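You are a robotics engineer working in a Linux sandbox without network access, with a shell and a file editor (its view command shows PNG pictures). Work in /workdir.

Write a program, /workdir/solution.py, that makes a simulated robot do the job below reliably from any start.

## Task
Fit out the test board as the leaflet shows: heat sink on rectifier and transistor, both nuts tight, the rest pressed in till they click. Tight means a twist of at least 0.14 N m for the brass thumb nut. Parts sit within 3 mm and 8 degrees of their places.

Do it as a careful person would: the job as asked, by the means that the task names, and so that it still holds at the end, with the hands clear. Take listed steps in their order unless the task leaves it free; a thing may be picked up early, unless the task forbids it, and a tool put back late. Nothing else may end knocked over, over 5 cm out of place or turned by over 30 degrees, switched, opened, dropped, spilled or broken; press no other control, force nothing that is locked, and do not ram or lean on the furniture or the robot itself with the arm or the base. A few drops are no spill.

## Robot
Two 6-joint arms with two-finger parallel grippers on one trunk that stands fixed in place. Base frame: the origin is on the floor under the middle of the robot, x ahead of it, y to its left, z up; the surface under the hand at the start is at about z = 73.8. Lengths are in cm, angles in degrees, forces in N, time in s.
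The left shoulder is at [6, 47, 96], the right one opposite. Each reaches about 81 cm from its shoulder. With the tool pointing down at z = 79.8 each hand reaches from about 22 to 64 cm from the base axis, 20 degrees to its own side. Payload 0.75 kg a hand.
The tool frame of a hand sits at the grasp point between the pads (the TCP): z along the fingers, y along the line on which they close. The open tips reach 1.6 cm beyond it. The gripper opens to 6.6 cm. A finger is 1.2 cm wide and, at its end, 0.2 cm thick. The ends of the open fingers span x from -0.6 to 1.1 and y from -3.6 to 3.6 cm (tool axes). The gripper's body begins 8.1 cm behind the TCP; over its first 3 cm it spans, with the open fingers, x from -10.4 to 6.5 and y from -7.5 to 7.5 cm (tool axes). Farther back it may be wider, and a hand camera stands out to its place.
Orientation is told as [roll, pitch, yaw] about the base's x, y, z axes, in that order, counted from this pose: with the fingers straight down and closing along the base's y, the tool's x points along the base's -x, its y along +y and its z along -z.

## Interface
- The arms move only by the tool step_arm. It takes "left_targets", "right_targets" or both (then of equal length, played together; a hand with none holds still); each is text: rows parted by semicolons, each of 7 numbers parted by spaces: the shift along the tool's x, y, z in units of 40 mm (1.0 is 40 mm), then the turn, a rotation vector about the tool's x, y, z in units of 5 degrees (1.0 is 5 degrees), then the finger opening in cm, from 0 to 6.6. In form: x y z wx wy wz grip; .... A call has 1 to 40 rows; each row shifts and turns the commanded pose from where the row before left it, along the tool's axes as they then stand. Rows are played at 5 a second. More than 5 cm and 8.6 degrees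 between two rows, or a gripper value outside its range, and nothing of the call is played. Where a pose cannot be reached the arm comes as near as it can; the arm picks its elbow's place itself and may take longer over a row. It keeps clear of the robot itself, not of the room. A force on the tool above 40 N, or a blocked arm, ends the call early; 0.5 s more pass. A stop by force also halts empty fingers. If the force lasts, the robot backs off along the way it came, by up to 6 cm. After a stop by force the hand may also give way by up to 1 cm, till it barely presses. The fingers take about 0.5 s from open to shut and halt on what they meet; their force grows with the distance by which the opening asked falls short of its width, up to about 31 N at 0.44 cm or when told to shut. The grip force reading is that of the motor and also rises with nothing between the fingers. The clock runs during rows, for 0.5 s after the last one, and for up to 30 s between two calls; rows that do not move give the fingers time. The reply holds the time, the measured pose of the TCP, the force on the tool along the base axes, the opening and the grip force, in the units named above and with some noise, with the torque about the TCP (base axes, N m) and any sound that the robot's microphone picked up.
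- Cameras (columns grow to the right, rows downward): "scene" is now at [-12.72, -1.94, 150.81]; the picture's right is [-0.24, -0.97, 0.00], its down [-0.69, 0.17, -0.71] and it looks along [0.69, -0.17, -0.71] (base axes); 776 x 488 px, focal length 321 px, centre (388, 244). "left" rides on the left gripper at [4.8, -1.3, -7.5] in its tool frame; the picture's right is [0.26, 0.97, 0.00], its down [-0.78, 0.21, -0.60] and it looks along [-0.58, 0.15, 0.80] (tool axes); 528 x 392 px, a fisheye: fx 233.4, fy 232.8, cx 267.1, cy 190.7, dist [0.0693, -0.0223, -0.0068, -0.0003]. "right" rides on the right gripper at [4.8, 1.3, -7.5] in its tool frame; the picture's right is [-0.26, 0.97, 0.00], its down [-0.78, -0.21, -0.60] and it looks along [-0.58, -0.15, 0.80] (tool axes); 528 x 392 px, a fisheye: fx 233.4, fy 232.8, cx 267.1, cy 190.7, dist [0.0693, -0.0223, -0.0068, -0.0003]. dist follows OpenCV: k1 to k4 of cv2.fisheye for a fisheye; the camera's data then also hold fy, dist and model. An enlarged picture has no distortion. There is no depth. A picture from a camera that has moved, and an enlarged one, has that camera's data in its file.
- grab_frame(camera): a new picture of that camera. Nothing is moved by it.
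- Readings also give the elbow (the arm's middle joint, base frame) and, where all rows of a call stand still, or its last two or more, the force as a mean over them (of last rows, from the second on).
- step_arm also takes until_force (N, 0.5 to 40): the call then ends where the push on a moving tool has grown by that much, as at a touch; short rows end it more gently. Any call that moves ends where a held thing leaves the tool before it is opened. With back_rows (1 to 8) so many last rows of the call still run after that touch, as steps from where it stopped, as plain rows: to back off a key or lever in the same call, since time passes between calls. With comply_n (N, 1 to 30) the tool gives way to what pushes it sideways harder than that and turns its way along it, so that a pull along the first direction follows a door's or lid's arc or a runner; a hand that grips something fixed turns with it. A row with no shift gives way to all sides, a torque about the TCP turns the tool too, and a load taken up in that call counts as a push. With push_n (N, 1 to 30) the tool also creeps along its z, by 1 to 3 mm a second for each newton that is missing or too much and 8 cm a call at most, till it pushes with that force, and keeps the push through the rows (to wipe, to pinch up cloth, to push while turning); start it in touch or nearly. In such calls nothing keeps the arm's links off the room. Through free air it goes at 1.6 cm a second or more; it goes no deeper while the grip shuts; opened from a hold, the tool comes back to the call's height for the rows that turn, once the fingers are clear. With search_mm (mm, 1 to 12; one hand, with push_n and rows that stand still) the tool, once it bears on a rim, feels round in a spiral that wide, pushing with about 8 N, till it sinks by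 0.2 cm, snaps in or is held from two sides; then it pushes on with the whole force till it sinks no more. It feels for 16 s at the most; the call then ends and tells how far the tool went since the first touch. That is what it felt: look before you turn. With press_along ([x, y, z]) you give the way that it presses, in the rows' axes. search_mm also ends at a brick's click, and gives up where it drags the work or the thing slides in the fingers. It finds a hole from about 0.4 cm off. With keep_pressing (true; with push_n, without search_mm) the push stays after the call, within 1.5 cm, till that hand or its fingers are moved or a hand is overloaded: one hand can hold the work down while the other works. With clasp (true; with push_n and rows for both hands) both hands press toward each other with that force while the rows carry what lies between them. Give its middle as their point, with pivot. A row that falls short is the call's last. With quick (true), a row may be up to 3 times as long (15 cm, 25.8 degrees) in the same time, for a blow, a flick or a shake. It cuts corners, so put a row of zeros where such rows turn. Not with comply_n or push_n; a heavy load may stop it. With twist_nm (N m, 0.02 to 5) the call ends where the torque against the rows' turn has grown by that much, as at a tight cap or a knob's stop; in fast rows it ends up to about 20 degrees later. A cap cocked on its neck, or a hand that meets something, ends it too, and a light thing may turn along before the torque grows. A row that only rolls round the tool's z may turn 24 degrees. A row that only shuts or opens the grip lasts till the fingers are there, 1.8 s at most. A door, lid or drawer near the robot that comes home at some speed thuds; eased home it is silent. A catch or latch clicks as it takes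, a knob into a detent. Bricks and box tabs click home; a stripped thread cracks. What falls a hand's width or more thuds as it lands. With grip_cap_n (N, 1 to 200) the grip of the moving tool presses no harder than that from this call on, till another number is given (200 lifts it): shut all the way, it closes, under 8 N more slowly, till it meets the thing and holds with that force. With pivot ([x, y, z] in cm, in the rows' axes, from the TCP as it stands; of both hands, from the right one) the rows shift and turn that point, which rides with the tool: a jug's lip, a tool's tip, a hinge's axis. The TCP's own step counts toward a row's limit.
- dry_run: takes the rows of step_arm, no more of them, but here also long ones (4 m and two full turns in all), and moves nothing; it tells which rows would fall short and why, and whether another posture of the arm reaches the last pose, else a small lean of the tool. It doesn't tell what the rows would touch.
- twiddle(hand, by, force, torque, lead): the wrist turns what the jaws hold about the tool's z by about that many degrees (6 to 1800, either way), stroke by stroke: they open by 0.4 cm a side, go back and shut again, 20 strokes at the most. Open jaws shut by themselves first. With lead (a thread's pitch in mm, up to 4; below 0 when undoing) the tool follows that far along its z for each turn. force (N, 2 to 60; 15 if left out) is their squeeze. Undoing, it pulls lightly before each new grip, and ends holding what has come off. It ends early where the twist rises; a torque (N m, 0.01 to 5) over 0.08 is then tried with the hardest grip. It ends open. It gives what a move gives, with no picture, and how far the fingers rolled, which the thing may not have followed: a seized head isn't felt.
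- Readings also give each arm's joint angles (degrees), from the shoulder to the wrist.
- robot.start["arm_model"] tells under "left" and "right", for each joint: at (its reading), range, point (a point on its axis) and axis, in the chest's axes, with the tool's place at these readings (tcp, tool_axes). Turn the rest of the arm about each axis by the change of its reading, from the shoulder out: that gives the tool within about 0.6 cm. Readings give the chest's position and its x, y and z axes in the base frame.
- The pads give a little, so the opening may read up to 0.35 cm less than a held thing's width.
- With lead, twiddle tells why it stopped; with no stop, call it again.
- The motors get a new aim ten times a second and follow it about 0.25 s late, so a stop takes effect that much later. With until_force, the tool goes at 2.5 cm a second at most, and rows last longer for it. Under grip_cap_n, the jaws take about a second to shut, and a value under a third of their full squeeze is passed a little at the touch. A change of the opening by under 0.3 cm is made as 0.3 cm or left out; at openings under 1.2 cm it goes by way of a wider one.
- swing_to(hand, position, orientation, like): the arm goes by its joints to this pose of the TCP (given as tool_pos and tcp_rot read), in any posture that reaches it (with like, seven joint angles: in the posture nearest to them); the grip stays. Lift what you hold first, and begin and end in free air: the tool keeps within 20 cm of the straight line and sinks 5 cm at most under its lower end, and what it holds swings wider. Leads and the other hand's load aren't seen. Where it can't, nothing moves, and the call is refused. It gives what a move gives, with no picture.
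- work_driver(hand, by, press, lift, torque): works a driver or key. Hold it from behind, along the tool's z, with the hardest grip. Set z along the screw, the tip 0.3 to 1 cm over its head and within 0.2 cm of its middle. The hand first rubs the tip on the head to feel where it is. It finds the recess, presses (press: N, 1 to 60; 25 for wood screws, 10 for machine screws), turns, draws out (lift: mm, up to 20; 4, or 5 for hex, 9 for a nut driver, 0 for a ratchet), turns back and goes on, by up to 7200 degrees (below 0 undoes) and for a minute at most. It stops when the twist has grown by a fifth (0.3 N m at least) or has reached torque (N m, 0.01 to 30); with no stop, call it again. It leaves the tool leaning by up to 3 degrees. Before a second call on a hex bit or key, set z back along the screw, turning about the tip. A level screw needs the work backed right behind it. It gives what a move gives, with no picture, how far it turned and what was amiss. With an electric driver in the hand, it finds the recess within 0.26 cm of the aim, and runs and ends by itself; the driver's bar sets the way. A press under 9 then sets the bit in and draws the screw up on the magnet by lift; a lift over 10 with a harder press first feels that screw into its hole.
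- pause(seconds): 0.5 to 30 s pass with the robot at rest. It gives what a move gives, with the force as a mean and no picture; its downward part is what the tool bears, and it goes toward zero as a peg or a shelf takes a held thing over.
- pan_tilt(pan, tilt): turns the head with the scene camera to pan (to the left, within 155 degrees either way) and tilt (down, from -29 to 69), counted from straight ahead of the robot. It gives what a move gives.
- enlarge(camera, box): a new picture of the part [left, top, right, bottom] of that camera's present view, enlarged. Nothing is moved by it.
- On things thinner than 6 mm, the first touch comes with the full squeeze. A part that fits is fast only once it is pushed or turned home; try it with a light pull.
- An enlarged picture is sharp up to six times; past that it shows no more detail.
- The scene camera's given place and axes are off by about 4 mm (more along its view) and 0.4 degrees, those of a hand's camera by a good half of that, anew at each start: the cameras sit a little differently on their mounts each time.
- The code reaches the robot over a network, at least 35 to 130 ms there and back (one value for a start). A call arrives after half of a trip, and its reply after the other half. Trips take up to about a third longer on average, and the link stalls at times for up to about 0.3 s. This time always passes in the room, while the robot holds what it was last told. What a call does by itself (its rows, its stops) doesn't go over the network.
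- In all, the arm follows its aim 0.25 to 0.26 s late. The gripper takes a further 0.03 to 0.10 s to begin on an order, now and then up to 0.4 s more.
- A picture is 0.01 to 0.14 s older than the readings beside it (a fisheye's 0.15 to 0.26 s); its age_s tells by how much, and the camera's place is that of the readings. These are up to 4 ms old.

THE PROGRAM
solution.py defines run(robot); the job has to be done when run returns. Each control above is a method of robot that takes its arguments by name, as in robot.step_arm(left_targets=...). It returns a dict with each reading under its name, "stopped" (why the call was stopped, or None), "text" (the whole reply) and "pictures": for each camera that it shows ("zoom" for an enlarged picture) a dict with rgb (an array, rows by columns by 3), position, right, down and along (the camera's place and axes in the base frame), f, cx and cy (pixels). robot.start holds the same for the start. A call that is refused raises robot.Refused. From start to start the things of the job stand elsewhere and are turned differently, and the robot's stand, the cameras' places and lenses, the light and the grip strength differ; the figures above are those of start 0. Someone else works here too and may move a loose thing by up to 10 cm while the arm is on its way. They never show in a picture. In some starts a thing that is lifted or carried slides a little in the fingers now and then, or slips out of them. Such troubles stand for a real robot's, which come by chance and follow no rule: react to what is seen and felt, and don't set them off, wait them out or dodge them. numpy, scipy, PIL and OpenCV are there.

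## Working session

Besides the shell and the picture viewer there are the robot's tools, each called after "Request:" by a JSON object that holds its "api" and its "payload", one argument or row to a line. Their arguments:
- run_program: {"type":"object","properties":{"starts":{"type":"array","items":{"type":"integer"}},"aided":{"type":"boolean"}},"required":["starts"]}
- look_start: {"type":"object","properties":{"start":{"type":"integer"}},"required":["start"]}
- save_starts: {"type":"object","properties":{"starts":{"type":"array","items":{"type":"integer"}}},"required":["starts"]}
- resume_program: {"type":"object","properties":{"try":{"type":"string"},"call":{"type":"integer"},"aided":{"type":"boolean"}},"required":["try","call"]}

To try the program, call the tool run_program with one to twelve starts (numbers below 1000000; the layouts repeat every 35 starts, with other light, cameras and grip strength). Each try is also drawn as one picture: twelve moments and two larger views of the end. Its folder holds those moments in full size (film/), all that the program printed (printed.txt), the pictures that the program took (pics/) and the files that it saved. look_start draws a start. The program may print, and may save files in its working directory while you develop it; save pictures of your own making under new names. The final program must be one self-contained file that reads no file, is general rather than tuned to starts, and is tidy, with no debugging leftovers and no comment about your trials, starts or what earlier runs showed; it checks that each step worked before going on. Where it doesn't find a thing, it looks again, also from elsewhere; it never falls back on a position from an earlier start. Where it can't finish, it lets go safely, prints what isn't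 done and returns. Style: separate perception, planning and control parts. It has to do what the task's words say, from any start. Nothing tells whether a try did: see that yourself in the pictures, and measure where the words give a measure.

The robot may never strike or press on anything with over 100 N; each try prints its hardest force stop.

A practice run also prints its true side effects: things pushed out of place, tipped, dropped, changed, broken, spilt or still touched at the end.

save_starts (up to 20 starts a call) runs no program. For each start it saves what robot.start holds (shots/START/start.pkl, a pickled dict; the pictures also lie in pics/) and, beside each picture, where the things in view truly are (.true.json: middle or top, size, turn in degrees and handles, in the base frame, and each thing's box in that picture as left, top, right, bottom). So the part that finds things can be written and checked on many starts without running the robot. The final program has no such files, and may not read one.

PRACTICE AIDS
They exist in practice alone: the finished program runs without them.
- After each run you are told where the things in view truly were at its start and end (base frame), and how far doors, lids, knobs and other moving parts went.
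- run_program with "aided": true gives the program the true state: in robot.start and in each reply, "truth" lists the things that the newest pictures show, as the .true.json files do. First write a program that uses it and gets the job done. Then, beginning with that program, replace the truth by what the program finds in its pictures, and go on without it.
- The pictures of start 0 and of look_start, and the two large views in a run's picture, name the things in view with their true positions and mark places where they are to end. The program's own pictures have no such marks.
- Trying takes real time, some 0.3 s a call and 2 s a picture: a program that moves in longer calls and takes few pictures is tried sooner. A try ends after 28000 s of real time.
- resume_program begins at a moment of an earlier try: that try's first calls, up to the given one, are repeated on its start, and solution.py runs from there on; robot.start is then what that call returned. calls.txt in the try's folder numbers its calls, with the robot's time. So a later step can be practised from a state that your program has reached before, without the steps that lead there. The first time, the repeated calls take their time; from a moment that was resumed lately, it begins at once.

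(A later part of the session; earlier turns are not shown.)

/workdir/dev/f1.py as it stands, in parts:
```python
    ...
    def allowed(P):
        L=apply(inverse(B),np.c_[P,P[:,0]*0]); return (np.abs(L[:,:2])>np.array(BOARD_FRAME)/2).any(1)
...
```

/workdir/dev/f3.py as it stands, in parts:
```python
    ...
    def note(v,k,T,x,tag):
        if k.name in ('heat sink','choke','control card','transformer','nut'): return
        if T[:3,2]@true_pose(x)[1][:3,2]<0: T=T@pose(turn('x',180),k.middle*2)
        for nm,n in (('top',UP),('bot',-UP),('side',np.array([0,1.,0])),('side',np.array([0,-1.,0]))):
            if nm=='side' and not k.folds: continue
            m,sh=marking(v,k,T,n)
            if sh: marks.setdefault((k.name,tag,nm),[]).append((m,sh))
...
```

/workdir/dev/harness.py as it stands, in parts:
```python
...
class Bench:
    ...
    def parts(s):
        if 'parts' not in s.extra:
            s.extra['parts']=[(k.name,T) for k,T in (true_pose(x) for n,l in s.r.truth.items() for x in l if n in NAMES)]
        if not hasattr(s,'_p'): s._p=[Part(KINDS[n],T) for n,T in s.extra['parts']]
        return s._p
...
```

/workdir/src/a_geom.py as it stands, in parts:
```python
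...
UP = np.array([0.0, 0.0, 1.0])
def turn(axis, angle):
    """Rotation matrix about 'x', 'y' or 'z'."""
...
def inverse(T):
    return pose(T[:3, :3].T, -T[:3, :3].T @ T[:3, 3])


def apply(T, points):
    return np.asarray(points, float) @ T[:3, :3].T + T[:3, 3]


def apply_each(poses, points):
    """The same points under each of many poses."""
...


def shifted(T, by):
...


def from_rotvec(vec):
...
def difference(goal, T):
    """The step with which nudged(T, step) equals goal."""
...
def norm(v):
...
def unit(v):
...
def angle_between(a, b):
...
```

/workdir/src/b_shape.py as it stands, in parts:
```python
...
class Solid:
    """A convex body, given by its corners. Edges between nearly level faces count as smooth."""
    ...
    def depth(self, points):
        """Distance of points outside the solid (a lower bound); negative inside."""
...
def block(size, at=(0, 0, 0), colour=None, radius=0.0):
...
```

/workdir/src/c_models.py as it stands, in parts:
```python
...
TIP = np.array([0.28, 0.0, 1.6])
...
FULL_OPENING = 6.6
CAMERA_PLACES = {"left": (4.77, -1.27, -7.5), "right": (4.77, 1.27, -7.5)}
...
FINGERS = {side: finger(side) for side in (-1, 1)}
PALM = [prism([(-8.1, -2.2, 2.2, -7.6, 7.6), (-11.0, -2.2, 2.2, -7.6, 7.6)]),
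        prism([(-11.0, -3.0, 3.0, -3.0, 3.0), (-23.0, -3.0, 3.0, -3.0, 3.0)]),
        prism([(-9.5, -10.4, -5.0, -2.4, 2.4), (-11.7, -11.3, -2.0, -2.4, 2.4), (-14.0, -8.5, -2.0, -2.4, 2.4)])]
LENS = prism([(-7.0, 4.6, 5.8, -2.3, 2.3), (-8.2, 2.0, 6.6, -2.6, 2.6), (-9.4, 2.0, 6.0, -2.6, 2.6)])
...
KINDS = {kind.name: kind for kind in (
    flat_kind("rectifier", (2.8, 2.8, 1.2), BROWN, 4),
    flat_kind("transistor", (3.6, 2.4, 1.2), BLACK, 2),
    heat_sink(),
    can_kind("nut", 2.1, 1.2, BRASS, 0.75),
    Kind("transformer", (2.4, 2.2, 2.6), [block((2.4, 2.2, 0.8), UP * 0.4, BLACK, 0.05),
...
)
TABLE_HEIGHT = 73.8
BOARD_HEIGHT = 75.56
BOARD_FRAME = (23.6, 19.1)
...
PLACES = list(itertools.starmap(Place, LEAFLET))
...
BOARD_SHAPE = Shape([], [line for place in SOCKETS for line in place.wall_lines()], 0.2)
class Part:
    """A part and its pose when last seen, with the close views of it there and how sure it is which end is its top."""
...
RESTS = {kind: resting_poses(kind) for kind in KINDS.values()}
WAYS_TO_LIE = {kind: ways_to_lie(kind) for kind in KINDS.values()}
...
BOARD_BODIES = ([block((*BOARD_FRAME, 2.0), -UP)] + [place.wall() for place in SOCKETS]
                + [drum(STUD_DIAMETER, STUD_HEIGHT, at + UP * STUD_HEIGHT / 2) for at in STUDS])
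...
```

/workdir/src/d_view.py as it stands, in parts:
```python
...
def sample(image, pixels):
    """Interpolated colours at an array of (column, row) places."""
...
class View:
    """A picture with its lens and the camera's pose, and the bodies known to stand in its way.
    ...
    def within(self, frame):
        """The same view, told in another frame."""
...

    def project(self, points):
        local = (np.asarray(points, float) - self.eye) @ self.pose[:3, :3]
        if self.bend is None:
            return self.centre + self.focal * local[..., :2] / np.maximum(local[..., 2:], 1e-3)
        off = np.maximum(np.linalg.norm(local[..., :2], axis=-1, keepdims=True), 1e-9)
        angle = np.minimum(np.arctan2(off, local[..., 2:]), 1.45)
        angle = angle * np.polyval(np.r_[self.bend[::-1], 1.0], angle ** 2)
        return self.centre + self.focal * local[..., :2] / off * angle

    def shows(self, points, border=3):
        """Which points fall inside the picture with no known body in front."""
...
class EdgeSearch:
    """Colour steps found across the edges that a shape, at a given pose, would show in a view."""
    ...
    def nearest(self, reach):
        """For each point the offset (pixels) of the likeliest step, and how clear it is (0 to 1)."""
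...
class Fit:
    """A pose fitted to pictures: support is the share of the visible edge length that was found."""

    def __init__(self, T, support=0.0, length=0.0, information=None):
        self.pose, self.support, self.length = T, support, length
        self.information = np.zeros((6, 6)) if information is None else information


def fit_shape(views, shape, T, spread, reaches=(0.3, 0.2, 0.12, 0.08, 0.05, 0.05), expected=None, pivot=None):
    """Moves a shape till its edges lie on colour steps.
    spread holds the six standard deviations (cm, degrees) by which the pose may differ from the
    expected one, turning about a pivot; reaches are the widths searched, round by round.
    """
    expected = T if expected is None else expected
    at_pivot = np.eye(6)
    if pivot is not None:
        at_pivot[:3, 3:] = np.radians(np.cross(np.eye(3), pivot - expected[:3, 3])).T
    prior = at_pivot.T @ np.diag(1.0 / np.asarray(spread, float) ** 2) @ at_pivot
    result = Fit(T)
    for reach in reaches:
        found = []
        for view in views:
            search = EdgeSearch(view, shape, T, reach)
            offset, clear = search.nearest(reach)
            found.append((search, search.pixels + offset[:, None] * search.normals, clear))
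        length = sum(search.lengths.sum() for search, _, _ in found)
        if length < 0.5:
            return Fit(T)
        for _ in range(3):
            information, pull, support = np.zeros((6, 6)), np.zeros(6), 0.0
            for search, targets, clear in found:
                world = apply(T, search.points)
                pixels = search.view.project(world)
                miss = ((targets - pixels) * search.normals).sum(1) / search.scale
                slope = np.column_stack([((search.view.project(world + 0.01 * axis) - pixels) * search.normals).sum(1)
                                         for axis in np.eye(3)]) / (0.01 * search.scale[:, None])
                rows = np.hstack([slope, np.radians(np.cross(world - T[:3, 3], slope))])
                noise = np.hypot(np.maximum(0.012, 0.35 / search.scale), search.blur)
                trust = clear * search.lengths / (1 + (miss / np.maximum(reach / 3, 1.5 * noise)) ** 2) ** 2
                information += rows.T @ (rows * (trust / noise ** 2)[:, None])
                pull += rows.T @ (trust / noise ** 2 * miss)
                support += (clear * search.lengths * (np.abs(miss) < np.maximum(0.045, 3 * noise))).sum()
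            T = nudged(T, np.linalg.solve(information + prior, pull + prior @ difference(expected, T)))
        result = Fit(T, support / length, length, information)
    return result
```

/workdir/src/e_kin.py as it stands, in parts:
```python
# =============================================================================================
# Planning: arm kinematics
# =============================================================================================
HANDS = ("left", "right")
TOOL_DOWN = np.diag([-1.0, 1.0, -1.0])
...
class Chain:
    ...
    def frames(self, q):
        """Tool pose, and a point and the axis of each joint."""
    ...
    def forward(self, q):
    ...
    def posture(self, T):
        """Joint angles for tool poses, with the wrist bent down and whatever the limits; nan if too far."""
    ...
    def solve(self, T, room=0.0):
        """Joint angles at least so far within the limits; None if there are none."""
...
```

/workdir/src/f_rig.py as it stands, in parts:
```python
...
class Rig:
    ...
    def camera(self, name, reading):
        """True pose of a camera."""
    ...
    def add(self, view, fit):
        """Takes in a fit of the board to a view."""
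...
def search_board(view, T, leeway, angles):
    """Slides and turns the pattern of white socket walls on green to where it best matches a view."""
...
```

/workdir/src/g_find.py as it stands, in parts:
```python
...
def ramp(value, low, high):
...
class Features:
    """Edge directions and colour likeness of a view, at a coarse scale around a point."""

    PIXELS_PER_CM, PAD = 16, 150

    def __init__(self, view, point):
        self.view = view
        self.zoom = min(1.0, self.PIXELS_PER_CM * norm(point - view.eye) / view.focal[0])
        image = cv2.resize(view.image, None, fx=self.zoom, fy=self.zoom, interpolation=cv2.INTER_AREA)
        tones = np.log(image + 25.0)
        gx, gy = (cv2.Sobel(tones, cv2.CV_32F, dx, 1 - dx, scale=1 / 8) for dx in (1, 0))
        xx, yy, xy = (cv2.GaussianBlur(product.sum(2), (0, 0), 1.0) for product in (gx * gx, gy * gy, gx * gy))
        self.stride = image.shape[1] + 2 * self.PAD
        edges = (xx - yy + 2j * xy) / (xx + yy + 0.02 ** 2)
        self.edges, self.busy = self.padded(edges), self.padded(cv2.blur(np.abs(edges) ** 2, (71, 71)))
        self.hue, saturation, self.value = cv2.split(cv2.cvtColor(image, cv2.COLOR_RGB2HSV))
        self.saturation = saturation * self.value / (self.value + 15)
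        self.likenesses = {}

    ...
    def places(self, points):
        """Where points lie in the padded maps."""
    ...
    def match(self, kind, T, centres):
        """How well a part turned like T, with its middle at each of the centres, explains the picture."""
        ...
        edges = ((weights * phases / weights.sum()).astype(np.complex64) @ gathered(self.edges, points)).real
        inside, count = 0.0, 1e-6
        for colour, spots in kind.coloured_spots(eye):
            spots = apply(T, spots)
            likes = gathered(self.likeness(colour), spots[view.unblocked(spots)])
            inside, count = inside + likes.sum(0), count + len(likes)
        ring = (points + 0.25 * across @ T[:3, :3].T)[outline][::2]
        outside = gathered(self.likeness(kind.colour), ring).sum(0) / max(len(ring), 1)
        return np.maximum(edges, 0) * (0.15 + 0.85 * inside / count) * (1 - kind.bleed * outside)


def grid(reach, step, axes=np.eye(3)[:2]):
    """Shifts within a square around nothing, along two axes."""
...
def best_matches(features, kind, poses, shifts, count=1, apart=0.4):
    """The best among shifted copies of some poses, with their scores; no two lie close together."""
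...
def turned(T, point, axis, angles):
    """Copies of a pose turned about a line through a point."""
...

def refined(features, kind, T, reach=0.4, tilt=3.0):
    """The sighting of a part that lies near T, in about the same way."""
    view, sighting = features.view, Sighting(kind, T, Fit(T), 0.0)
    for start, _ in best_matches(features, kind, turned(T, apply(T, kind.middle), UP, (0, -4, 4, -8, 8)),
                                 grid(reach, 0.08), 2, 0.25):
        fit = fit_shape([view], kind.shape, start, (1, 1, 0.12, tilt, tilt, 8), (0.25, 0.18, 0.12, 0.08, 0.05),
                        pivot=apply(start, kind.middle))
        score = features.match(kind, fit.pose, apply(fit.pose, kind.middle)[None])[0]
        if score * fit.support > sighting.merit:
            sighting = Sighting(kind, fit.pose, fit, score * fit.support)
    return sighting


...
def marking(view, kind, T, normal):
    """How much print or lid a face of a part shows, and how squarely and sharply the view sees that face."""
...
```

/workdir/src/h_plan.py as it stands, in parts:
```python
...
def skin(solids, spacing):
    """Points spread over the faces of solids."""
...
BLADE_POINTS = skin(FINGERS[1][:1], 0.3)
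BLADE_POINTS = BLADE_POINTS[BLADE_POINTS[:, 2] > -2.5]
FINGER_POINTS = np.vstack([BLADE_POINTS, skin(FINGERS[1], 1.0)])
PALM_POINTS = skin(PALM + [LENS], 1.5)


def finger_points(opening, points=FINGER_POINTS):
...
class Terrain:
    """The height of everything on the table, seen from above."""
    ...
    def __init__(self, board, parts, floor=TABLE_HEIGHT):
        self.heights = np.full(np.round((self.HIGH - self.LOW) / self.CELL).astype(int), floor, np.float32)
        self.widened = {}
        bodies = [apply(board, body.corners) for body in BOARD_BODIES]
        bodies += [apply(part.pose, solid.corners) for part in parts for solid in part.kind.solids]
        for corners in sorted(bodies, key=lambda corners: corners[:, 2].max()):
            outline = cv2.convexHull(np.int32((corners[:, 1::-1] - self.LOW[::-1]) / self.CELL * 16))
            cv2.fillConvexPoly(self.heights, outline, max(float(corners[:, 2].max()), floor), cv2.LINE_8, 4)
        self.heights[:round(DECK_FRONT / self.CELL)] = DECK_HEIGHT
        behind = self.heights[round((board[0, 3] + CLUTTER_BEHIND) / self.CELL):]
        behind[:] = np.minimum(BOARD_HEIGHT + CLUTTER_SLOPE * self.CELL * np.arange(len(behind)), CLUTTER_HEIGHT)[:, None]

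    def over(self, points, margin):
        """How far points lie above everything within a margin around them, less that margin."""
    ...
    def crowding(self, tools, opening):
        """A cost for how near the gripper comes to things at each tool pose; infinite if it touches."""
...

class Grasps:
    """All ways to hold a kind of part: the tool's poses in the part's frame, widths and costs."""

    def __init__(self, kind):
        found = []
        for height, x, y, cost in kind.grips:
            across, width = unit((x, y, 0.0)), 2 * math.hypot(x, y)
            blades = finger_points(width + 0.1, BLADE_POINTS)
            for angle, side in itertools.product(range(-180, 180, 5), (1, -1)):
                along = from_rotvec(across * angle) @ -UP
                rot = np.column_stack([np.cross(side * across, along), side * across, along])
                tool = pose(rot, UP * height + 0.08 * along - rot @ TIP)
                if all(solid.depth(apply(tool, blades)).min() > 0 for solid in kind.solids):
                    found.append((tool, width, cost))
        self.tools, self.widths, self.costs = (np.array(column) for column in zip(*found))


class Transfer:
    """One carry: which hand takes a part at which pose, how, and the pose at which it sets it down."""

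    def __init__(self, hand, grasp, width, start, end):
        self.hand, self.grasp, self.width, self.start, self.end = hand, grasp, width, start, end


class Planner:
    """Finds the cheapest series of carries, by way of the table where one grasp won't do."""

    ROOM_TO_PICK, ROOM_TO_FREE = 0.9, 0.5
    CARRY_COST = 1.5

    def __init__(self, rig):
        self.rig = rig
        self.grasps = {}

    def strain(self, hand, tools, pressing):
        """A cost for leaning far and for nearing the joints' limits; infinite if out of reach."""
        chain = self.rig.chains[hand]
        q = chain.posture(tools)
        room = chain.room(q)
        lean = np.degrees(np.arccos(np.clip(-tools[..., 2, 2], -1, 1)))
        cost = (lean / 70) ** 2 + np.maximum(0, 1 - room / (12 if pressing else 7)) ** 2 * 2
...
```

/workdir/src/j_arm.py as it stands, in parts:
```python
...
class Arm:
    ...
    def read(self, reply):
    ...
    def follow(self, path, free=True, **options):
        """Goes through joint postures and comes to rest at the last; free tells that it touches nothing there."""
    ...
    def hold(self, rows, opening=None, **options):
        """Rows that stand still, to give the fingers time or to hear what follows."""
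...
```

View /workdir/pics/m.png

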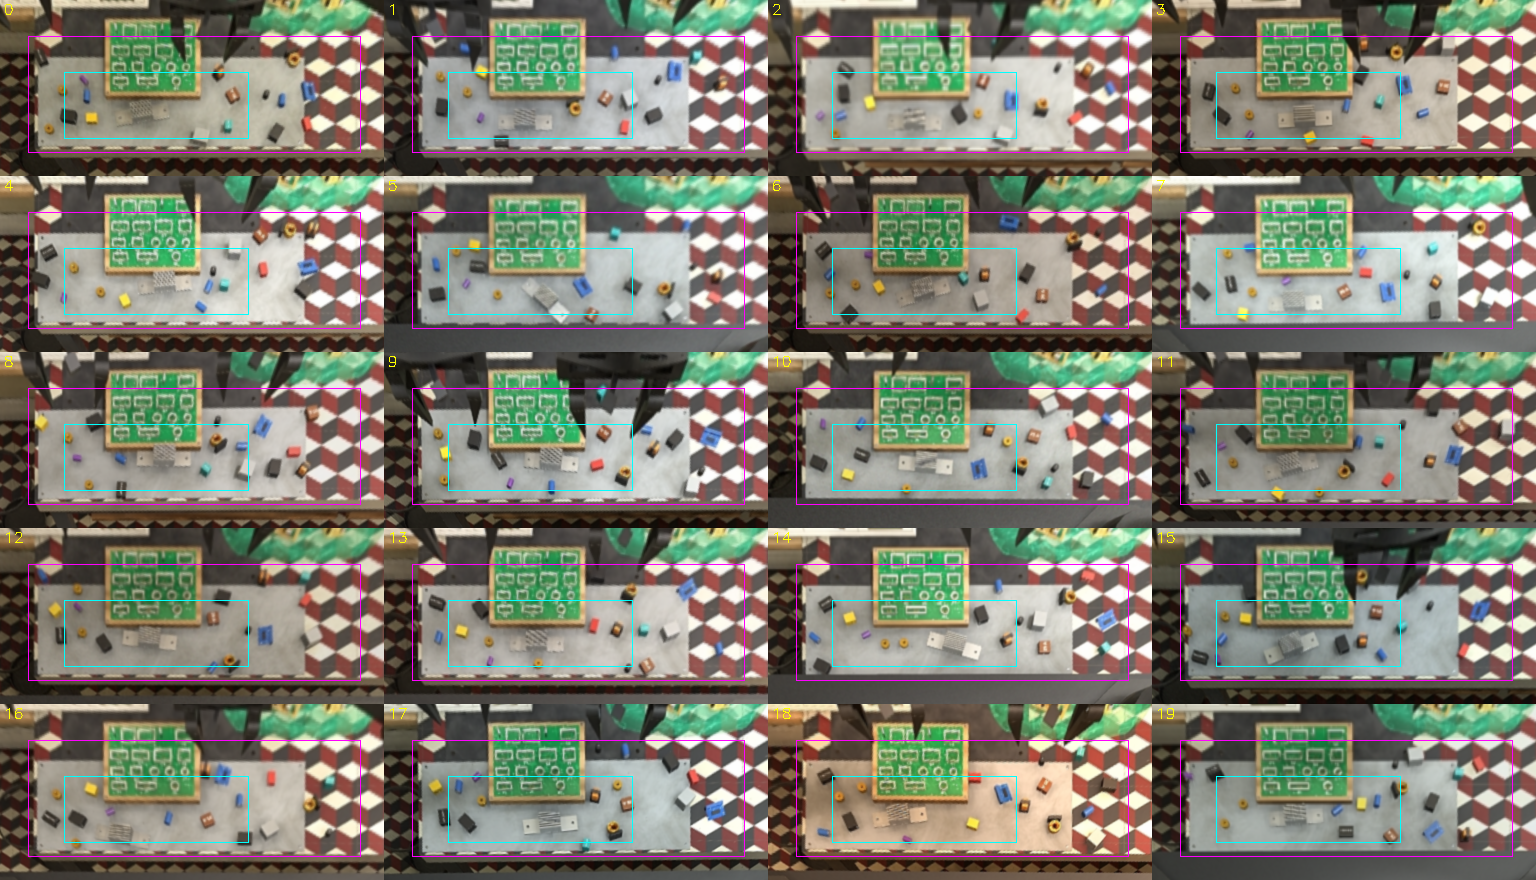

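```bash
cd /workdir; python3 - <<'E'
p='src/d_view.py'; s=open(p).read()
s=s.replace('''    def project(self, points):''','''    def behind(self, bodies, point, radius):
        """The same view with those of some more bodies in its way that may hide a ball around a point.

        Each body is given by its pose, its solids and a margin.
        """
        other, ray = copy.copy(self), unit(point - self.eye)
        other.blockers, distance = list(self.blockers), norm(point - self.eye)
        for T, solids, grow in bodies:
            offsets = apply(T, [solid.middle for solid in solids]) - self.eye
            along = np.clip(offsets @ ray, 0, distance)
            gaps = np.linalg.norm(offsets - along[:, None] * ray, axis=1) - radius * along / distance
            near = [solid for solid, gap in zip(solids, gaps) if gap < solid.reach + grow]
            other.blockers += [(T, near, grow)] if near else []
        return other

    def project(self, points):''')
s=s.replace('''    def __init__(self, T, support=0.0, length=0.0, information=None):
        self.pose, self.support, self.length = T, support, length
        self.information = np.zeros((6, 6)) if information is None else information
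''','''    def __init__(self, T, prior, support=0.0, length=0.0, information=np.zeros((6, 6))):
        self.pose, self.support, self.length, self.information = T, support, length, information
        self.covariance = np.linalg.inv(prior + 0.3 * information)
''')
s=s.replace('result = Fit(T)\n','result = Fit(T, prior)\n').replace('return Fit(T)\n','return Fit(T, prior)\n').replace('Fit(T, support / length','Fit(T, prior, support / length')
s=s.replace('''            search = EdgeSearch(view, shape, T, reach)
            offset, clear = search.nearest(reach)
            found.append((search, search.pixels + offset[:, None] * search.normals, clear))
''','''            search = EdgeSearch(view, shape, T, reach)
            offset, clear = search.nearest(reach)
            found.append((search, search.pixels + offset[:, None] * search.normals, clear))
''')
open(p,'w').write(s)

p='src/g_find.py'; s=open(p).read()
s=s.replace('''    """Edge directions and colour likeness of a view, at a coarse scale around a point."""
''','''    """Edge directions and colour likeness of a view, at a coarse scale around a point.

    lenience is the share of a match's score that doesn't depend on colour, which glare can spoil.
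    """
''')
s=s.replace('''    def __init__(self, view, point):
        self.view = view
''','''    def __init__(self, view, point, lenience=0.15):
        self.view, self.lenience = view, lenience
''')
s=s.replace("return np.maximum(edges, 0) * (0.15 + 0.85 * inside / count) * (1 - kind.bleed * outside)","colouring = self.lenience + (1 - self.lenience) * inside / count\n        return np.maximum(edges, 0) * colouring * (1 - kind.bleed * outside)")
a=s.index('def refined(')
s=s[:a]+'''def marking(features, kind, T, normal):
    """Evidence that a face of a part bears print or a lid: from -1 (plain) over 0 (not seen well) to 1."""
    view, axis = features.view, int(np.abs(normal).argmax())
    spans = kind.size * ((0.75, 0.55, 0.6) if kind.folds else (0.45, 0.45, 0.45))
    steps = [np.arange(-span / 2, span / 2, 0.04) for span in np.delete(spans, axis)]
    plane = np.stack(np.meshgrid(*steps), -1) @ np.delete(np.eye(3), axis, 0)
    points = apply(T, plane + kind.middle + normal * kind.size / 2)
    ray = view.eye - points.mean((0, 1))
    facing = unit(ray) @ T[:3, :3] @ normal
    if facing < 0.15 or view.shows(points[::3, ::3].reshape(-1, 3)).mean() < 0.9:
        return 0.0
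    sharpness = ramp(facing * view.focal[0] / norm(ray), 4, 14) * ramp(facing, 0.15, 0.4)
    colours = sample(view.image, view.project(points))
    if kind.lid:
        paleness = (colours.min(-1) + 10) / (colours.max(-1) + 10)
        return float(sharpness * np.clip((paleness.mean() - 0.62) / 0.12, -1, 1))
    tones = cv2.GaussianBlur(np.log(colours + 25.0), (0, 0), 0.8)
    texture = np.sqrt(((tones - cv2.GaussianBlur(tones, (0, 0), 4.0)) ** 2).mean())
    return float(sharpness * np.clip((texture - 0.027) / 0.012, -1, 1))


class Sighting:
    """A part fitted to a picture, turned so that the end with the mark is its top.

    sureness tells how clearly the picture shows which end that is.
    """

    def __init__(self, features, kind, fit):
        self.kind, self.pose, self.support = kind, fit.pose, fit.support
        self.centre = apply(fit.pose, kind.middle)
        self.merit = features.match(kind, fit.pose, self.centre[None])[0] * fit.support
        self.sureness = 0.0 if kind.marked else 9.0
        if kind.marked and self.merit > 0.1:
            self.sureness = marking(features, kind, fit.pose, UP) - marking(features, kind, fit.pose, -UP)
            if self.sureness < 0:
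                self.pose, self.sureness = fit.pose @ kind.upended, -self.sureness
            if kind.folds:
                sides = max(marking(features, kind, fit.pose, np.array([0.0, k, 0.0])) for k in (-1, 1))
                self.merit *= 1 - 0.4 * max(sides, 0.0)
            self.merit *= 1 - 0.4 * min(self.sureness, 1.0) * (self.pose[2, 2] < -0.7)
        elif kind.name == "nut" and self.pose[2, 2] < 0:
            self.pose = fit.pose @ kind.upended


def refined(features, kind, T, reach=0.4, rise=0.12):
    """The sighting of a part that lies near T, in about the same way."""
    poses = turned(T, apply(T, kind.middle), UP, (0, -4, 4, -8, 8))
    starts = [start for start, _ in best_matches(features, kind, poses, grid(reach, 0.08), 2, 0.25)] or [T]
    fits = [fit_shape([features.view], kind.shape, start, (1, 1, rise, 3, 3, 8), (0.25, 0.18, 0.12, 0.08, 0.05),
                      pivot=apply(start, kind.middle)) for start in starts]
    return max((Sighting(features, kind, fit) for fit in fits), key=lambda sighting: sighting.merit)


def candidates(features, kind, spots, height, anyhow):
    """Rough poses, with their scores, at which a part may rest on a level top near some spots."""
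    centres = np.c_[spots, np.full(len(spots), height + kind.size.min() / 2)]
    likeness = features.likeness(kind.colour)
    keep = np.max([likeness[features.places(centres + by)] for by in grid(0.5, 0.5)[::2]], 0) > 0.5
    keep &= features.busy[features.places(centres)] > 0.05
    if not keep.any():
        return []
    anchor = centres[keep].mean(0)
    poses = [shifted(T, np.r_[anchor[:2], height]) for T, usual in WAYS_TO_LIE[kind] if usual or anyhow]
    return best_matches(features, kind, poses, centres[keep] - anchor, 3, 1.5)


def search_area(pictures, kind, low, high, allowed, height, anyhow, count=6):
    """The best sightings of a kind of part in the features of some pictures, at allowed spots between two corners."""
    found = []
    for window in itertools.product(*(np.array_split(np.arange(a, b, 0.22), math.ceil((b - a) / 10))
                                      for a, b in zip(low, high))):
        spots = np.stack(np.meshgrid(*window), -1).reshape(-1, 2)
        spots = spots[allowed(spots)]
        above = np.c_[spots, np.full(len(spots), height + 1.0)]
        features = max(pictures, key=lambda f: sum(f.view.shows(above[::23], border).sum() for border in (5, 25, 50)))
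        spots = spots[features.view.shows(above, 8)]
        if len(spots):
            found += [(score, T, features) for T, score in candidates(features, kind, spots, height, anyhow)]
    sightings, tried = [], []
    for score, T, features in sorted(found, key=lambda entry: -entry[0]):
        centre = apply(T, kind.middle)
        if score > 0.15 and len(tried) < count and all(norm(centre - other) > 1.2 for other in tried):
            tried.append(centre)
            sightings.append(refined(features, kind, T))
    return sightings


def examined(features, kind, T, height, thorough):
    """The best sighting near a pose in a close view; thorough also tries other ways to lie, and leaning."""
    best, centre = refined(features, kind, T, 1.0), apply(T, kind.middle)
    if not thorough:
        return best
    ways = {}
    for way, _ in WAYS_TO_LIE[kind]:
        ways.setdefault(tuple(np.round(way[2, :3], 2)), []).append(shifted(way, np.r_[centre[:2], height]))
    for poses in ways.values():
        for start, _ in best_matches(features, kind, poses, grid(1.6, 0.16)):
            other = refined(features, kind, start, 0.2)
            best = other if other.merit > 1.1 * best.merit else best
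    if best.support < 0.85:
        leaning = [T for heading in range(0, 180, 30) for T in
                   turned(best.pose, best.centre, turn("z", heading)[0], (-16, -8, 8, 16))]
        leaning = [shifted(T, UP * (height - apply(T, kind.corners)[:, 2].min())) for T in leaning]
        for start, _ in best_matches(features, kind, leaning, grid(0.8, 0.08), 2, 0.2):
            other = refined(features, kind, start, 0.2, 0.3)
            best = other if other.merit > 1.15 * best.merit else best
    return best


def found_in_hand(view, kind, grip):
    """The fit of a held part, searched around the pose it had; the view and the poses are told in the tool's frame."""
    def fitted(start):
        return fit_shape([view], kind.shape, start, (0.12, 0.2, 0.12, 0.6, 2.5, 1.5), pivot=TIP)

    best = fitted(grip)
    if best.support < 0.75:
        features = Features(view, apply(grip, kind.middle), 0.5)
        poses = turned(grip, TIP, np.eye(3)[1], range(-40, 41, 4))
        for start, _ in best_matches(features, kind, poses, grid(0.9, 0.06, np.eye(3)[[0, 2]]), 3, 0.3):
            other = fitted(start)
            best = other if other.support > best.support + 0.1 else best
    return best
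'''
open(p,'w').write(s)
E
cat > src/g_scene.py <<'E'


# =============================================================================================
# Perception: what is known of the scene
# =============================================================================================

class Mishap(Exception):
    """A step didn't work out; the text tells what was seen or felt."""


def arm_bodies(arm):
    """An arm's fingers, hand and forearm as bodies that hide things."""
    tool, points, _ = arm.chain.frames(arm.q)
    forearm = Solid(np.vstack([end + block((5.0, 5.0, 5.0)).corners for end in points[2:4]]))
    return ([(tool @ pose(None, (0, side * arm.width / 2, 0)), FINGERS[side], 0.12) for side in (-1, 1)],
            [(tool, PALM + [LENS], 0.3), (np.eye(4), [forearm], 0.0)])


class Scene:
    """Takes the pictures, and keeps the list of parts and their poses up to date from them."""

    AREA = np.array([[-22.0, -52.0], [7.0, 31.0]])
    WIDE_AREA = np.array([[-23.0, -60.0], [13.0, 33.0]])

    def __init__(self, robot, rig, arms):
        self.robot, self.rig, self.arms = robot, rig, arms
        self.lenses = {name: View(picture) for name, picture in robot.start["pictures"].items()}
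        self.parts, self.refuted = [], []

    def look(self, camera, point, size):
        """An enlarged view of so many cm around a point."""
        lens = self.lenses[camera]
        joints = None if camera == "scene" else self.arms[camera].q
        lens.pose = self.rig.camera(camera, lens.reading if joints is None else joints)
        half = size / 2 / norm(point - lens.eye) * lens.focal[0] * (lens.size / lens.size[1] if joints is None else 1)
        half = np.clip(half, lens.size / 13 if joints is None else 30, lens.size / 2 - 1 if joints is None else 130)
        middle = np.clip(lens.project(point), half, lens.size - half)
        reply = self.robot.enlarge(camera=camera, box=np.r_[middle - half, middle + half].astype(int).tolist())
        bodies = []
        for hand, arm in self.arms.items():
            fingers, rest = arm_bodies(arm)
            bodies += fingers + ([] if hand == camera else rest)
        return self.rig.view(reply["pictures"]["zoom"], camera, joints).behind(bodies, point, size)

    def look_at(self, camera, part, spare=4.0):
        return self.look(camera, part.centre, part.kind.span + spare)

    def others(self, part):
        return [other for other in self.parts if other is not part]

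    def screened(self, view, part, centre=None):
        """A view with the things in its way that may hide a part."""
        bodies = [(other.pose, other.kind.solids, 0.06) for other in self.others(part)]
        bodies += [(self.rig.board, BOARD_BODIES, -0.03)]
        return view.behind(bodies, part.centre if centre is None else centre, part.kind.span / 2 + 1.0)

    def find_board(self):
        """A first guess of the board's pose from the head's camera, which is then turned to the work."""
        view = self.rig.view(self.robot.grab_frame(camera="scene")["pictures"]["scene"], "scene")
        board = search_board(view, pose(turn("z", -90), (52.0, 5.0, BOARD_HEIGHT)), (24, 18), range(-12, 13, 3))
        self.rig.first_guess = board
        self.robot.pan_tilt(pan=math.degrees(math.atan2(board[1, 3] - 9, board[0, 3])), tilt=53)
        self.lenses["scene"] = View(self.robot.grab_frame(camera="scene")["pictures"]["scene"])
        return self.sight_board("scene")

    def sight_board(self, camera):
        """Calibrates a camera, and its arm, by one more view of the board. False if that isn't seen well."""
        T = self.rig.board
        view = self.look(camera, T[:3, 3], 23.0)
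        T = search_board(view, T, (4, 4), range(-9, 10))
        T = fit_shape([view], BOARD_SHAPE, T, (1, 1, 0.05, 0.5, 0.5, 5), (0.5, 0.4, 0.3, 0.3)).pose
        fit = fit_shape([view], BOARD_SHAPE, T, (1, 1, 1, 5, 5, 5), (0.4, 0.3, 0.3, 0.2, 0.2, 0.12, 0.08, 0.05, 0.05))
        if fit.support > 0.45:
            self.rig.add(view, fit)
            self.rig.solve()
        return fit.support > 0.45

    def on_board(self, spots):
        local = apply(inverse(self.rig.board), np.c_[spots, np.zeros(len(spots))])
        return (np.abs(local[:, :2]) < np.array(BOARD_FRAME) / 2).all(1)

    def missing(self):
        """The kinds of those parts that the leaflet asks for and that aren't known to be anywhere."""
        kinds = [place.kind for place in PLACES]
        for part in self.parts:
            kinds.remove(part.kind)
        return kinds

    def overview(self):
        """Features of enlarged pictures that cover the table."""
        points = [self.rig.board[:3, 3] + (x, y, -1.0) for x in (-14.0, 0.0) for y in (-40.0, -12.0, 16.0)]
        return [Features(self.look("scene", point, 24.0), point) for point in points]

    def survey(self, pictures):
        """Finds all loose parts anew. Those that lie as before keep what is known of them."""
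        known = [part for part in self.parts if not part.place]
        self.parts = [part for part in self.parts if part.place]
        self.search(pictures, known=known)

    def search(self, pictures, anyhow=False, known=()):
        """Looks for the missing parts on the table; anyhow also looks farther, on the board and for odd poses."""
        low, high = self.rig.board[:2, 3] + (self.WIDE_AREA if anyhow else self.AREA)
        sightings = []
        for kind in dict.fromkeys(self.missing()):
            sightings += search_area(pictures, kind, low, high, lambda spots: ~self.on_board(spots), FLOOR_GUESS, anyhow)
            for height in (0.0, 0.6, 1.6) if anyhow else ():
                corners = self.rig.board[:2, 3] + np.array([[-0.5], [0.5]]) * BOARD_FRAME[::-1]
                sightings += search_area(pictures, kind, *corners, self.on_board, BOARD_HEIGHT + height, True, 3)

        def as_before(sighting):
            return next((part for part in known if part.views and part.kind is sighting.kind
                         and norm(part.centre - sighting.centre) < 0.7), None)

        for sighting in sorted(sightings, key=lambda sighting: -sighting.merit - 0.3 * bool(as_before(sighting))):
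            part = as_before(sighting) or Part(sighting.kind, sighting.pose, 0.5 * sighting.sureness)
            refuted = sum(kind is part.kind and norm(at - part.centre) < 1.0 for kind, at in self.refuted)
            if (part.kind in self.missing() and sighting.merit > (0.2 if anyhow or part.views else 0.3) + 0.25 * refuted
                    and not any(overlap(part, other) for other in self.parts)):
                self.parts.append(part)
                note("seen", part.kind.name, part.centre, round(sighting.merit, 2), round(part.sureness, 1), quiet=1)  #DEV

    def forget(self, part):
        self.parts = self.others(part)

    def examine(self, part, view):
        """Corrects the pose of a loose part, and which end is its top, from a close view."""
        view, kind = self.screened(view, part), part.kind
        features = Features(view, part.centre, 0.5)
        height = part.corners[:, 2].min()
        height = height if height > TABLE_HEIGHT + 0.8 else FLOOR_GUESS
        seen = examined(features, kind, part.pose, height, not part.views)
        if part.views and (seen.support < 0.6 or norm(seen.centre - part.centre) > 0.6):
            part.views = []
            seen = examined(features, kind, part.pose, height, True)
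        rivals = [examined(features, other, shifted(part.pose, part.centre - apply(part.pose, other.middle)), height, True)
                  for other in KINDS.values() if other.colour == kind.colour and other is not kind
                  and not part.views and not part.sureness > 2 and abs(other.span - kind.span) < 1.0]
        note("examine", kind.name, "merit %.2f sup %.2f sure %.1f" % (seen.merit, seen.support, seen.sureness), seen.centre - part.centre, [round(r.merit, 2) for r in rivals] or "", show=(view, kind, seen.pose))  #DEV
        if seen.merit < 0.18 or seen.support < 0.5 or any(rival.merit > 1.2 * seen.merit for rival in rivals):
            self.refuted.append((kind, part.centre))
            self.forget(part)
            raise Mishap(f"the {kind.name} isn't where it was seen")
        agreement = seen.pose[:3, 2] @ part.pose[:3, 2]
        sureness = seen.sureness + part.sureness * round(agreement) * (norm(seen.centre - part.centre) < 1.5)
        T = seen.pose @ kind.upended if sureness < 0 and kind.marked else seen.pose
        part.views = part.views[-1:] + [view]
        if len(part.views) > 1:
            T = fit_shape(part.views, kind.shape, T, (1, 1, 0.25, 3, 3, 8), (0.3, 0.2, 0.12, 0.08),
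                          pivot=seen.centre).pose
            T = fit_shape([view], kind.shape, T, (0.08, 0.08, 0.08, 0.7, 0.7, 0.7), (0.12, 0.08, 0.05),
                          pivot=seen.centre).pose
        part.pose, part.sureness = T, abs(sureness)

    def aligned(self, view):
        """A view told in the board's frame, corrected by where it shows the sockets."""
        board = self.rig.board
        screened = view.behind([(part.pose, part.kind.solids, 0.1) for part in self.parts], board[:3, 3], 16.0)
        spread = (0.1, 0.1, 0.1, 0.1, 0.1, 0.2) if view.camera == "scene" else (0.25, 0.25, 0.15, 0.3, 0.3, 0.6)
        fit = fit_shape([screened], BOARD_SHAPE, board, spread, (0.4, 0.3, 0.2, 0.12, 0.08, 0.05, 0.05))
        note("  board", view.camera, difference(fit.pose, board), "sup %.2f len %.0f" % (fit.support, fit.length), quiet=1)  #DEV
        return fit.pose if fit.support > 0.4 and fit.length > 5 else board

    def see_held(self, hold):
        """Corrects how a part sits in a hand from that hand's camera, and returns the view."""
        arm, part = hold.arm, hold.part
        view = self.look(arm.hand, part.centre + UP * -1.0, max(part.kind.span + 3.0, 9.0))
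        fit = found_in_hand(view.within(arm.tool), part.kind, hold.grip)
        note("in hand", difference(fit.pose, hold.grip), "sup %.2f len %.1f" % (fit.support, fit.length), show=(view, part.kind, arm.tool @ fit.pose))  #DEV
        hold.grip = fit.pose if fit.support > 0.35 else hold.grip
        hold.follow()
        return view, fit

    def see_over_board(self, hold):
        """Pose of a held part in the board's frame, from pictures that show both."""
        part, board = hold.part, self.rig.board
        view, _ = self.see_held(hold)
        seen_board = self.aligned(view)
        expected = inverse(seen_board) @ part.pose
        overhead = self.look("scene", part.centre, 18.0)
        views = [self.screened(view, part).within(seen_board), self.screened(overhead, part).within(self.aligned(overhead))]
        fit = fit_shape(views, part.kind.shape, expected, (0.15, 0.15, 0.15, 1.0, 1.0, 1.0), (0.2, 0.12, 0.08, 0.05, 0.05),
                        pivot=apply(inverse(seen_board) @ hold.arm.tool, TIP))
        note("over board", difference(fit.pose, expected), "sd", np.sqrt(np.diag(fit.covariance))[:3], "sup %.2f len %.1f" % (fit.support, fit.length), show=(views[1], part.kind, fit.pose))  #DEV
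        return fit

    def see_in_place(self, part, place, camera):
        """Corrects the pose of a part that should sit in a place; True if it does."""
        view = self.look_at(camera, part, 7.0)
        board = self.aligned(view)
        view = self.screened(view, part).within(board)
        expected = min((place.pose @ T for T in part.kind.alike),
                       key=lambda T: norm(difference(self.rig.board @ T, part.pose)))
        fit = fit_shape([view], part.kind.shape, expected, (0.15, 0.15, 0.15, 3, 3, 3))
        miss = difference(fit.pose, expected)
        note("in place", miss, "sup %.2f len %.1f" % (fit.support, fit.length), show=(view, part.kind, fit.pose))  #DEV
        part.pose = self.rig.board @ fit.pose
        return fit.support > 0.5 and norm(miss[:3]) < 0.28 and angle_between(fit.pose[:3, 2], UP) < 4.5


def overlap(one, other):
    """Whether the middle of either part lies in or close by the other."""
    return any(solid.depth(apply(inverse(a.pose), b.centre)) < 0.4 * b.kind.size.min()
               for a, b in ((one, other), (other, one)) for solid in a.kind.solids)
E
sed -i 's/^TABLE_HEIGHT = 73.8/TABLE_HEIGHT, FLOOR_GUESS = 73.8, 73.72/' src/c_models.py
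python3 - <<'E'
p='/workdir/src/h_plan.py'; s=open(p).read()
a=s.index('class Grasps:')
s=s[:a]+'''class Grasps:
    """All ways to hold a kind of part: the tool's poses in the part's frame, widths and costs."""

    def __init__(self, kind):
        found = []
        for at, x, y, cost in kind.grips:
            across, width = unit((x, y, 0.0)), 2 * math.hypot(x, y)
            blades = finger_points(width + 0.1, BLADE_POINTS)
            for angle, side in itertools.product(range(-180, 180, 5), (1, -1) if kind.folds == 1 else (1,)):
                along = from_rotvec(across * angle) @ -UP
                rot = np.column_stack([np.cross(side * across, along), side * across, along])
                tool = pose(rot, at + (0.08 + 0.22 * (1 - along[2] ** 2) ** 2) * along - rot @ TIP)
                if all(solid.depth(apply(tool, blades)).min() > 0 for solid in kind.solids):
                    found.append((tool, width, cost))
        self.tools, self.widths, self.costs = (np.array(column) for column in zip(*found))


class Transfer:
    """One carry: which hand takes a part how, and the pose at which it sets it down, finally or not."""

    def __init__(self, hand, grasp, width, start, end, final):
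        self.hand, self.grasp, self.width, self.start, self.end, self.final = hand, grasp, width, start, end, final


class Station:
    """A pose of a part, with the cost of each hand taking or leaving it there by each grasp.

    The costs leave out the things around till crowding has been added.
    """

    def __init__(self, planner, kind, T, terrain, spare, pressing=False):
        self.grasps, self.terrain, self.spare = planner.grasps(kind), terrain, spare
        self.poses = T @ kind.alike
        self.tools = self.poses[:, None] @ self.grasps.tools
        above = (self.tools[..., 2, :3] @ KEEL.T).min(-1) + self.tools[..., 2, 3] > terrain.floor + 0.3
        self.all_costs = np.full((2, *above.shape), np.inf)
        self.all_costs[:, above] = [planner.strain(hand, self.tools[above], pressing) for hand in HANDS]
        self.costs, self.complete = self.all_costs.min(1), False

    def add_crowding(self):
        for width in np.unique(self.grasps.widths):
            chosen = (self.all_costs < self.costs[:, None] + 1.5).any(0) & (self.grasps.widths == width)
            opening = min(width + self.spare, FULL_OPENING)
            self.all_costs[:, chosen] += self.terrain.crowding(self.tools[chosen], opening)
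            self.all_costs[:, ~chosen & (self.grasps.widths == width)] = np.inf
        self.costs, self.complete = self.all_costs.min(1), True

    def pose(self, hand, grasp):
        return self.poses[self.all_costs[hand, :, grasp].argmin()]


class Planner:
    """Plans views, the order of work, and the cheapest series of carries, by way of the table if need be."""

    ROOM_TO_PICK, ROOM_TO_FREE = 0.9, 0.5
    CARRY_COST = 1.5
    VIEWED = np.array([-2.5, 0.0, 7.5])

    def __init__(self, rig):
        self.rig = rig
        self.known_grasps = {}

    def grasps(self, kind):
        if kind not in self.known_grasps:
            self.known_grasps[kind] = Grasps(kind)
        return self.known_grasps[kind]

    def strain(self, hand, tools, pressing=False):
        """A cost for leaning far, nearing the joints' limits and, to press, seeing badly; infinite if out of reach."""
        chain = self.rig.chains[hand]
        room = chain.room(chain.posture(tools))
        lean = np.degrees(np.arccos(np.clip(-tools[..., 2, 2], -1, 1)))
        cost = (lean / 70) ** 2 + np.maximum(0, 1 - room / (12 if pressing else 7)) ** 2 * 2
        if pressing:
            cost += 0.5 * (1 + tools[..., 2, :3] @ unit(TIP - np.array(CAMERA_PLACES[hand]) * (1, 0, 1))) ** 2
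        return np.where((room > 0.0) & (lean < 64), cost, np.inf)

    def board_views(self, hand):
        """Postures from which a hand's camera sees the board in many different ways."""
        chain, middle = self.rig.chains[hand], self.rig.board[:3, 3]
        heading = math.degrees(math.atan2(*(middle - chain.shoulder)[1::-1]))
        for distance, lean, aside, roll in ((26, 45, 0, 0), (42, 58, 0, 0), (19, 25, 0, 0), (22, 40, 35, -40),
                                            (22, 40, -35, 40), (20, 50, 0, 80), (24, 30, 0, 165), (20, 50, 0, -80)):
            sight = turn("z", heading + aside) @ turn("y", -lean)
            rot = sight @ TOOL_DOWN @ turn("z", roll) @ turn("y", 30)
            q = chain.solve(pose(rot, middle + distance * sight[:, 2] - rot @ CAMERA_PLACES[hand]), 3.0)
            if q is not None:
                yield q

    def viewpoint(self, part, terrain, arms, shunned=()):
        """The hand and posture for a close look at a part, at one of its ends if its top isn't known."""
        rots = np.array([turn("z", heading) @ turn("y", -lean) @ TOOL_DOWN @ turn("z", roll)
                         for lean in (0, 20, 40) for heading in range(0, 360, 30 if lean else 360)
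                         for roll in range(0, 360, 30)])
        tools = np.array([pose(rot, part.centre - rot @ self.VIEWED * stretch) for rot in rots
                          for stretch in (1.0, 1.0 + part.kind.span / 8)])
        clear = terrain.over(apply_each(tools, np.vstack([finger_points(FULL_OPENING), PALM_POINTS])), 1.2).min(1) > 0
        best = []
        for hand, arm in arms.items():
            eyes = apply_each(tools, np.array([CAMERA_PLACES[hand]]))[:, 0] - part.centre
            rays, q = unit(eyes), arm.chain.posture(tools)
            hidden = terrain.over(part.centre + rays[:, None] * np.arange(0.5, 9, 0.5)[:, None], 0.2).min(1) < 0
            cost = self.strain(hand, tools) + 3 * hidden + 4 * (rays[:, 2] - 0.85) ** 2 + np.abs(q - arm.q).max(1) / 300
            cost += np.abs(np.linalg.norm(eyes, axis=1) - 14 - 0.6 * part.kind.span) / 15
            cost += 4 * np.maximum(0, 0.65 - np.abs(rays @ part.pose[:3, 2])) * (part.sureness < 1)
            for eye in shunned:
                cost += 2 * np.maximum(0, rays @ unit(eye - part.centre) - 0.5)
            cost = np.where(clear & np.isfinite(cost), cost, np.inf)
            best.append((cost.min(), hand, q[cost.argmin()]))
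        cost, hand, q = min(best, key=lambda entry: entry[0])
        if not np.isfinite(cost):
            raise Mishap(f"no hand can look at the {part.kind.name}")
        return hand, q

    def staging_poses(self, kind, terrain):
        """Poses at which a part might be set down for another grasp, at the roomiest spots near the board."""
        board = self.rig.board[:3, 3]
        taken = (terrain.heights > terrain.floor + 0.4).astype(np.uint8)
        free = cv2.distanceTransform(1 - taken, cv2.DIST_L2, 5) * terrain.CELL
        spots = []
        for y_from, y_to in ((-26, -10), (-10, 0), (0, 10), (10, 22)):
            xs, ys = np.meshgrid(board[0] + np.arange(-17.0, -2, 0.5), board[1] + np.arange(y_from, y_to, 0.5))
            cells = np.rint((np.stack([xs, ys]) - terrain.LOW[:, None, None]) / terrain.CELL).astype(int)
            merit = np.minimum(free[cells[0], cells[1]], kind.span / 2 + 3.0) - 0.02 * np.abs(ys)
            best = np.unravel_index(merit.argmax(), merit.shape)
            if free[tuple(cells[:, best[0], best[1]])] > min(kind.span / 2 + 0.6, 3.0):
                spots.append((xs[best], ys[best], TABLE_HEIGHT))
        rests = [rest for rest in RESTS[kind] if rest[2, 2] > 0.9 or rest is RESTS[kind][0]]
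        rests = [pose(turn("z", yaw)) @ rest for rest in rests
                 for yaw in range(0, 360 if rest[2, 2] < 0.9 else 360 // len(kind.alike), 15)]
        body = skin(kind.solids, 0.4)
        poses = [shifted(rest, spot) for spot in spots for rest in rests]
        return [T for T in poses if terrain.over(apply(T, body), 0.4).min() > -0.5]

    def first_transfer(self, part, goal, others):
        """The first carry on the best way of a part to a goal pose."""
        kind, grasps = part.kind, self.grasps(part.kind)
        floor = float(np.clip(part.corners[:, 2].min() - 0.05, TABLE_HEIGHT - 0.3, TABLE_HEIGHT))
        terrain = Terrain(self.rig.board, others)
        here = Station(self, kind, part.pose, Terrain(self.rig.board, others, floor), self.ROOM_TO_PICK)
        ends = [Station(self, kind, goal, terrain, self.ROOM_TO_FREE, True)]
        here.add_crowding()
        ends[0].add_crowding()
        carry = grasps.costs + self.CARRY_COST
        if (here.costs + ends[0].costs + carry).min() > 2 * self.CARRY_COST + 0.3:
            ends += [Station(self, kind, T, terrain, self.ROOM_TO_PICK) for T in self.staging_poses(kind, terrain)]
        while True:
            costs = np.array([end.costs for end in ends])
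            onward, after = np.r_[0.0, np.full(len(ends) - 1, np.inf)], np.zeros(len(ends), int)
            for _ in range(3):
                options = costs + onward[:, None, None]
                through = (costs + carry + options.min(0)).reshape(len(ends), -1)
                onward[1:], after[1:] = through.min(1)[1:], options.argmin(0).ravel()[through.argmin(1)][1:]
            total = here.costs + carry + costs + onward[:, None, None]
            end, hand, grasp = np.unravel_index(total.argmin(), total.shape)
            if not np.isfinite(total.min()):
                raise Mishap(f"no way is found to take the {kind.name} to its place")
            unsure = [ends[i] for i in {end, after[end], after[after[end]]} if not ends[i].complete]
            if not unsure:
                note("plan", kind.name, HANDS[hand], "final" if end == 0 else "stage", "cost %.1f w %.1f" % (total.min(), grasps.widths[grasp]), "lean", *[round(angle_between((T @ grasps.tools[grasp])[:3, 2], -UP)) for T in (here.pose(hand, grasp), ends[end].pose(hand, grasp))], "room", *[round(float(self.rig.chains[HANDS[hand]].room(self.rig.chains[HANDS[hand]].posture(T @ grasps.tools[grasp])))) for T in (here.pose(hand, grasp), ends[end].pose(hand, grasp))])  #DEV
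                return Transfer(HANDS[hand], grasps.tools[grasp], grasps.widths[grasp], here.pose(hand, grasp),
                                ends[end].pose(hand, grasp), end == 0)
            for station in unsure:
                station.add_crowding()

    def cost_to_leave(self, hold, poses, terrain):
        """The cost of leaving a part, as it is held, at each of some poses."""
        tools = poses @ inverse(hold.grip)
        cost = self.strain(hold.arm.hand, tools)
        reached = np.isfinite(cost)
        cost[reached] += terrain.crowding(tools[reached], min(hold.width + self.ROOM_TO_FREE, FULL_OPENING))
        return cost

    def next_place(self, places, parts):
        """Of the places of one step, the one that would get hardest to fill once the others are."""
        def cost(place, filled):
            terrain = Terrain(self.rig.board, parts + [Part(other.kind, self.rig.board @ other.pose) for other in filled])
            station = Station(self, place.kind, self.rig.board @ place.pose, terrain, self.ROOM_TO_FREE, True)
            station.add_crowding()
            return min((station.costs + station.grasps.costs).min(), 20.0)

        def regret(place):
            return round(cost(place, [other for other in places if other is not place]) - cost(place, []), 1)

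        return max(places, key=regret) if len(places) > 1 else places[0]


def route(chain, q, goal, terrain, points, margin=1.2):
    """Postures from q to a goal posture: straight up, over all that is in the way, and straight down.

    points, in the tool frame, are kept clear of the terrain.
    """
    ends = [chain.forward(q), chain.forward(goal)]
    count = 3 + int(max(np.abs(goal - q).max() / 6, norm(ends[1][:3, 3] - ends[0][:3, 3]) / 2.5))
    shares = (1 - np.cos(np.linspace(0, np.pi, count))) / 2
    tools = np.array([chain.forward(q + share * (goal - q)) for share in shares])
    lifts = np.maximum(0, -terrain.over(apply_each(tools, points), margin).min(1))
    lifts = np.max([np.pad(lifts, 2, "edge")[i:i + count] for i in range(5)], 0)
    lifts = np.max(lifts - 0.8 * np.abs(np.subtract.outer(range(count), range(count))), 1)
    rising, sinking = (np.linspace(0, lift, 1 + math.ceil(lift / 0.9))[:-1] for lift in lifts[[0, -1]])
    path = chain.posture(np.array([shifted(ends[0], UP * lift) for lift in rising[1:]]
                                  + [shifted(T, UP * lift) for T, lift in zip(tools, lifts)]
                                  + [shifted(ends[1], UP * lift) for lift in sinking[::-1]]))
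    if not np.isfinite(path).all():
        raise Mishap("the arm can't rise over what is in its way")
    return path


class Hunch:
    """Weighted guesses of how far a held part truly is from where it is thought to be, narrowed by touch."""

    def __init__(self, covariance, play):
        random = np.random.default_rng(0)
        self.errors = random.multivariate_normal(np.zeros(3), covariance + np.eye(3) * 0.05 ** 2, 6000)
        self.errors[::5] *= 2.2
        self.weights, self.play = np.ones(len(self.errors)), play

    def add_miss(self, at):
        """The part came to rest on the rim, thought to be this far from the middle of the opening."""
        truly = at + self.errors
        inside = ramp(np.abs(truly[:, :2]).max(1), self.play + 0.04, self.play - 0.04)
        self.weights *= (np.exp(-0.5 * (truly[:, 2] / 0.04) ** 2) + 0.03) * (1 - 0.8 * inside)
        self.weights /= self.weights.sum()

    @property
    def height(self):
        return np.average(self.errors[:, 2], weights=self.weights)

    def best_aim(self):
        """The sideways offset at which the part is likeliest to go in."""
        aims = grid(0.6, 0.04)
        across = np.linalg.norm(aims[:, None, :2] + self.errors[::3, :2], axis=2)
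        return aims[(np.exp(-0.5 * (across / self.play) ** 2) @ self.weights[::3]).argmax()]
'''
s=s.replace('''PALM_POINTS = skin(PALM + [LENS], 1.5)
''','''PALM_POINTS = skin(PALM + [LENS], 1.5)
KEEL = np.vstack([solid.corners for solid in PALM + [LENS]])
''')
s=s.replace("        self.widened = {}\n","        self.floor, self.widened = floor, {}\n")
open(p,'w').write(s)
E
sed -i 's/^# Planning: arm kinematics/# Models: arm kinematics/' src/e_kin.py
```

```text
(no output)
```

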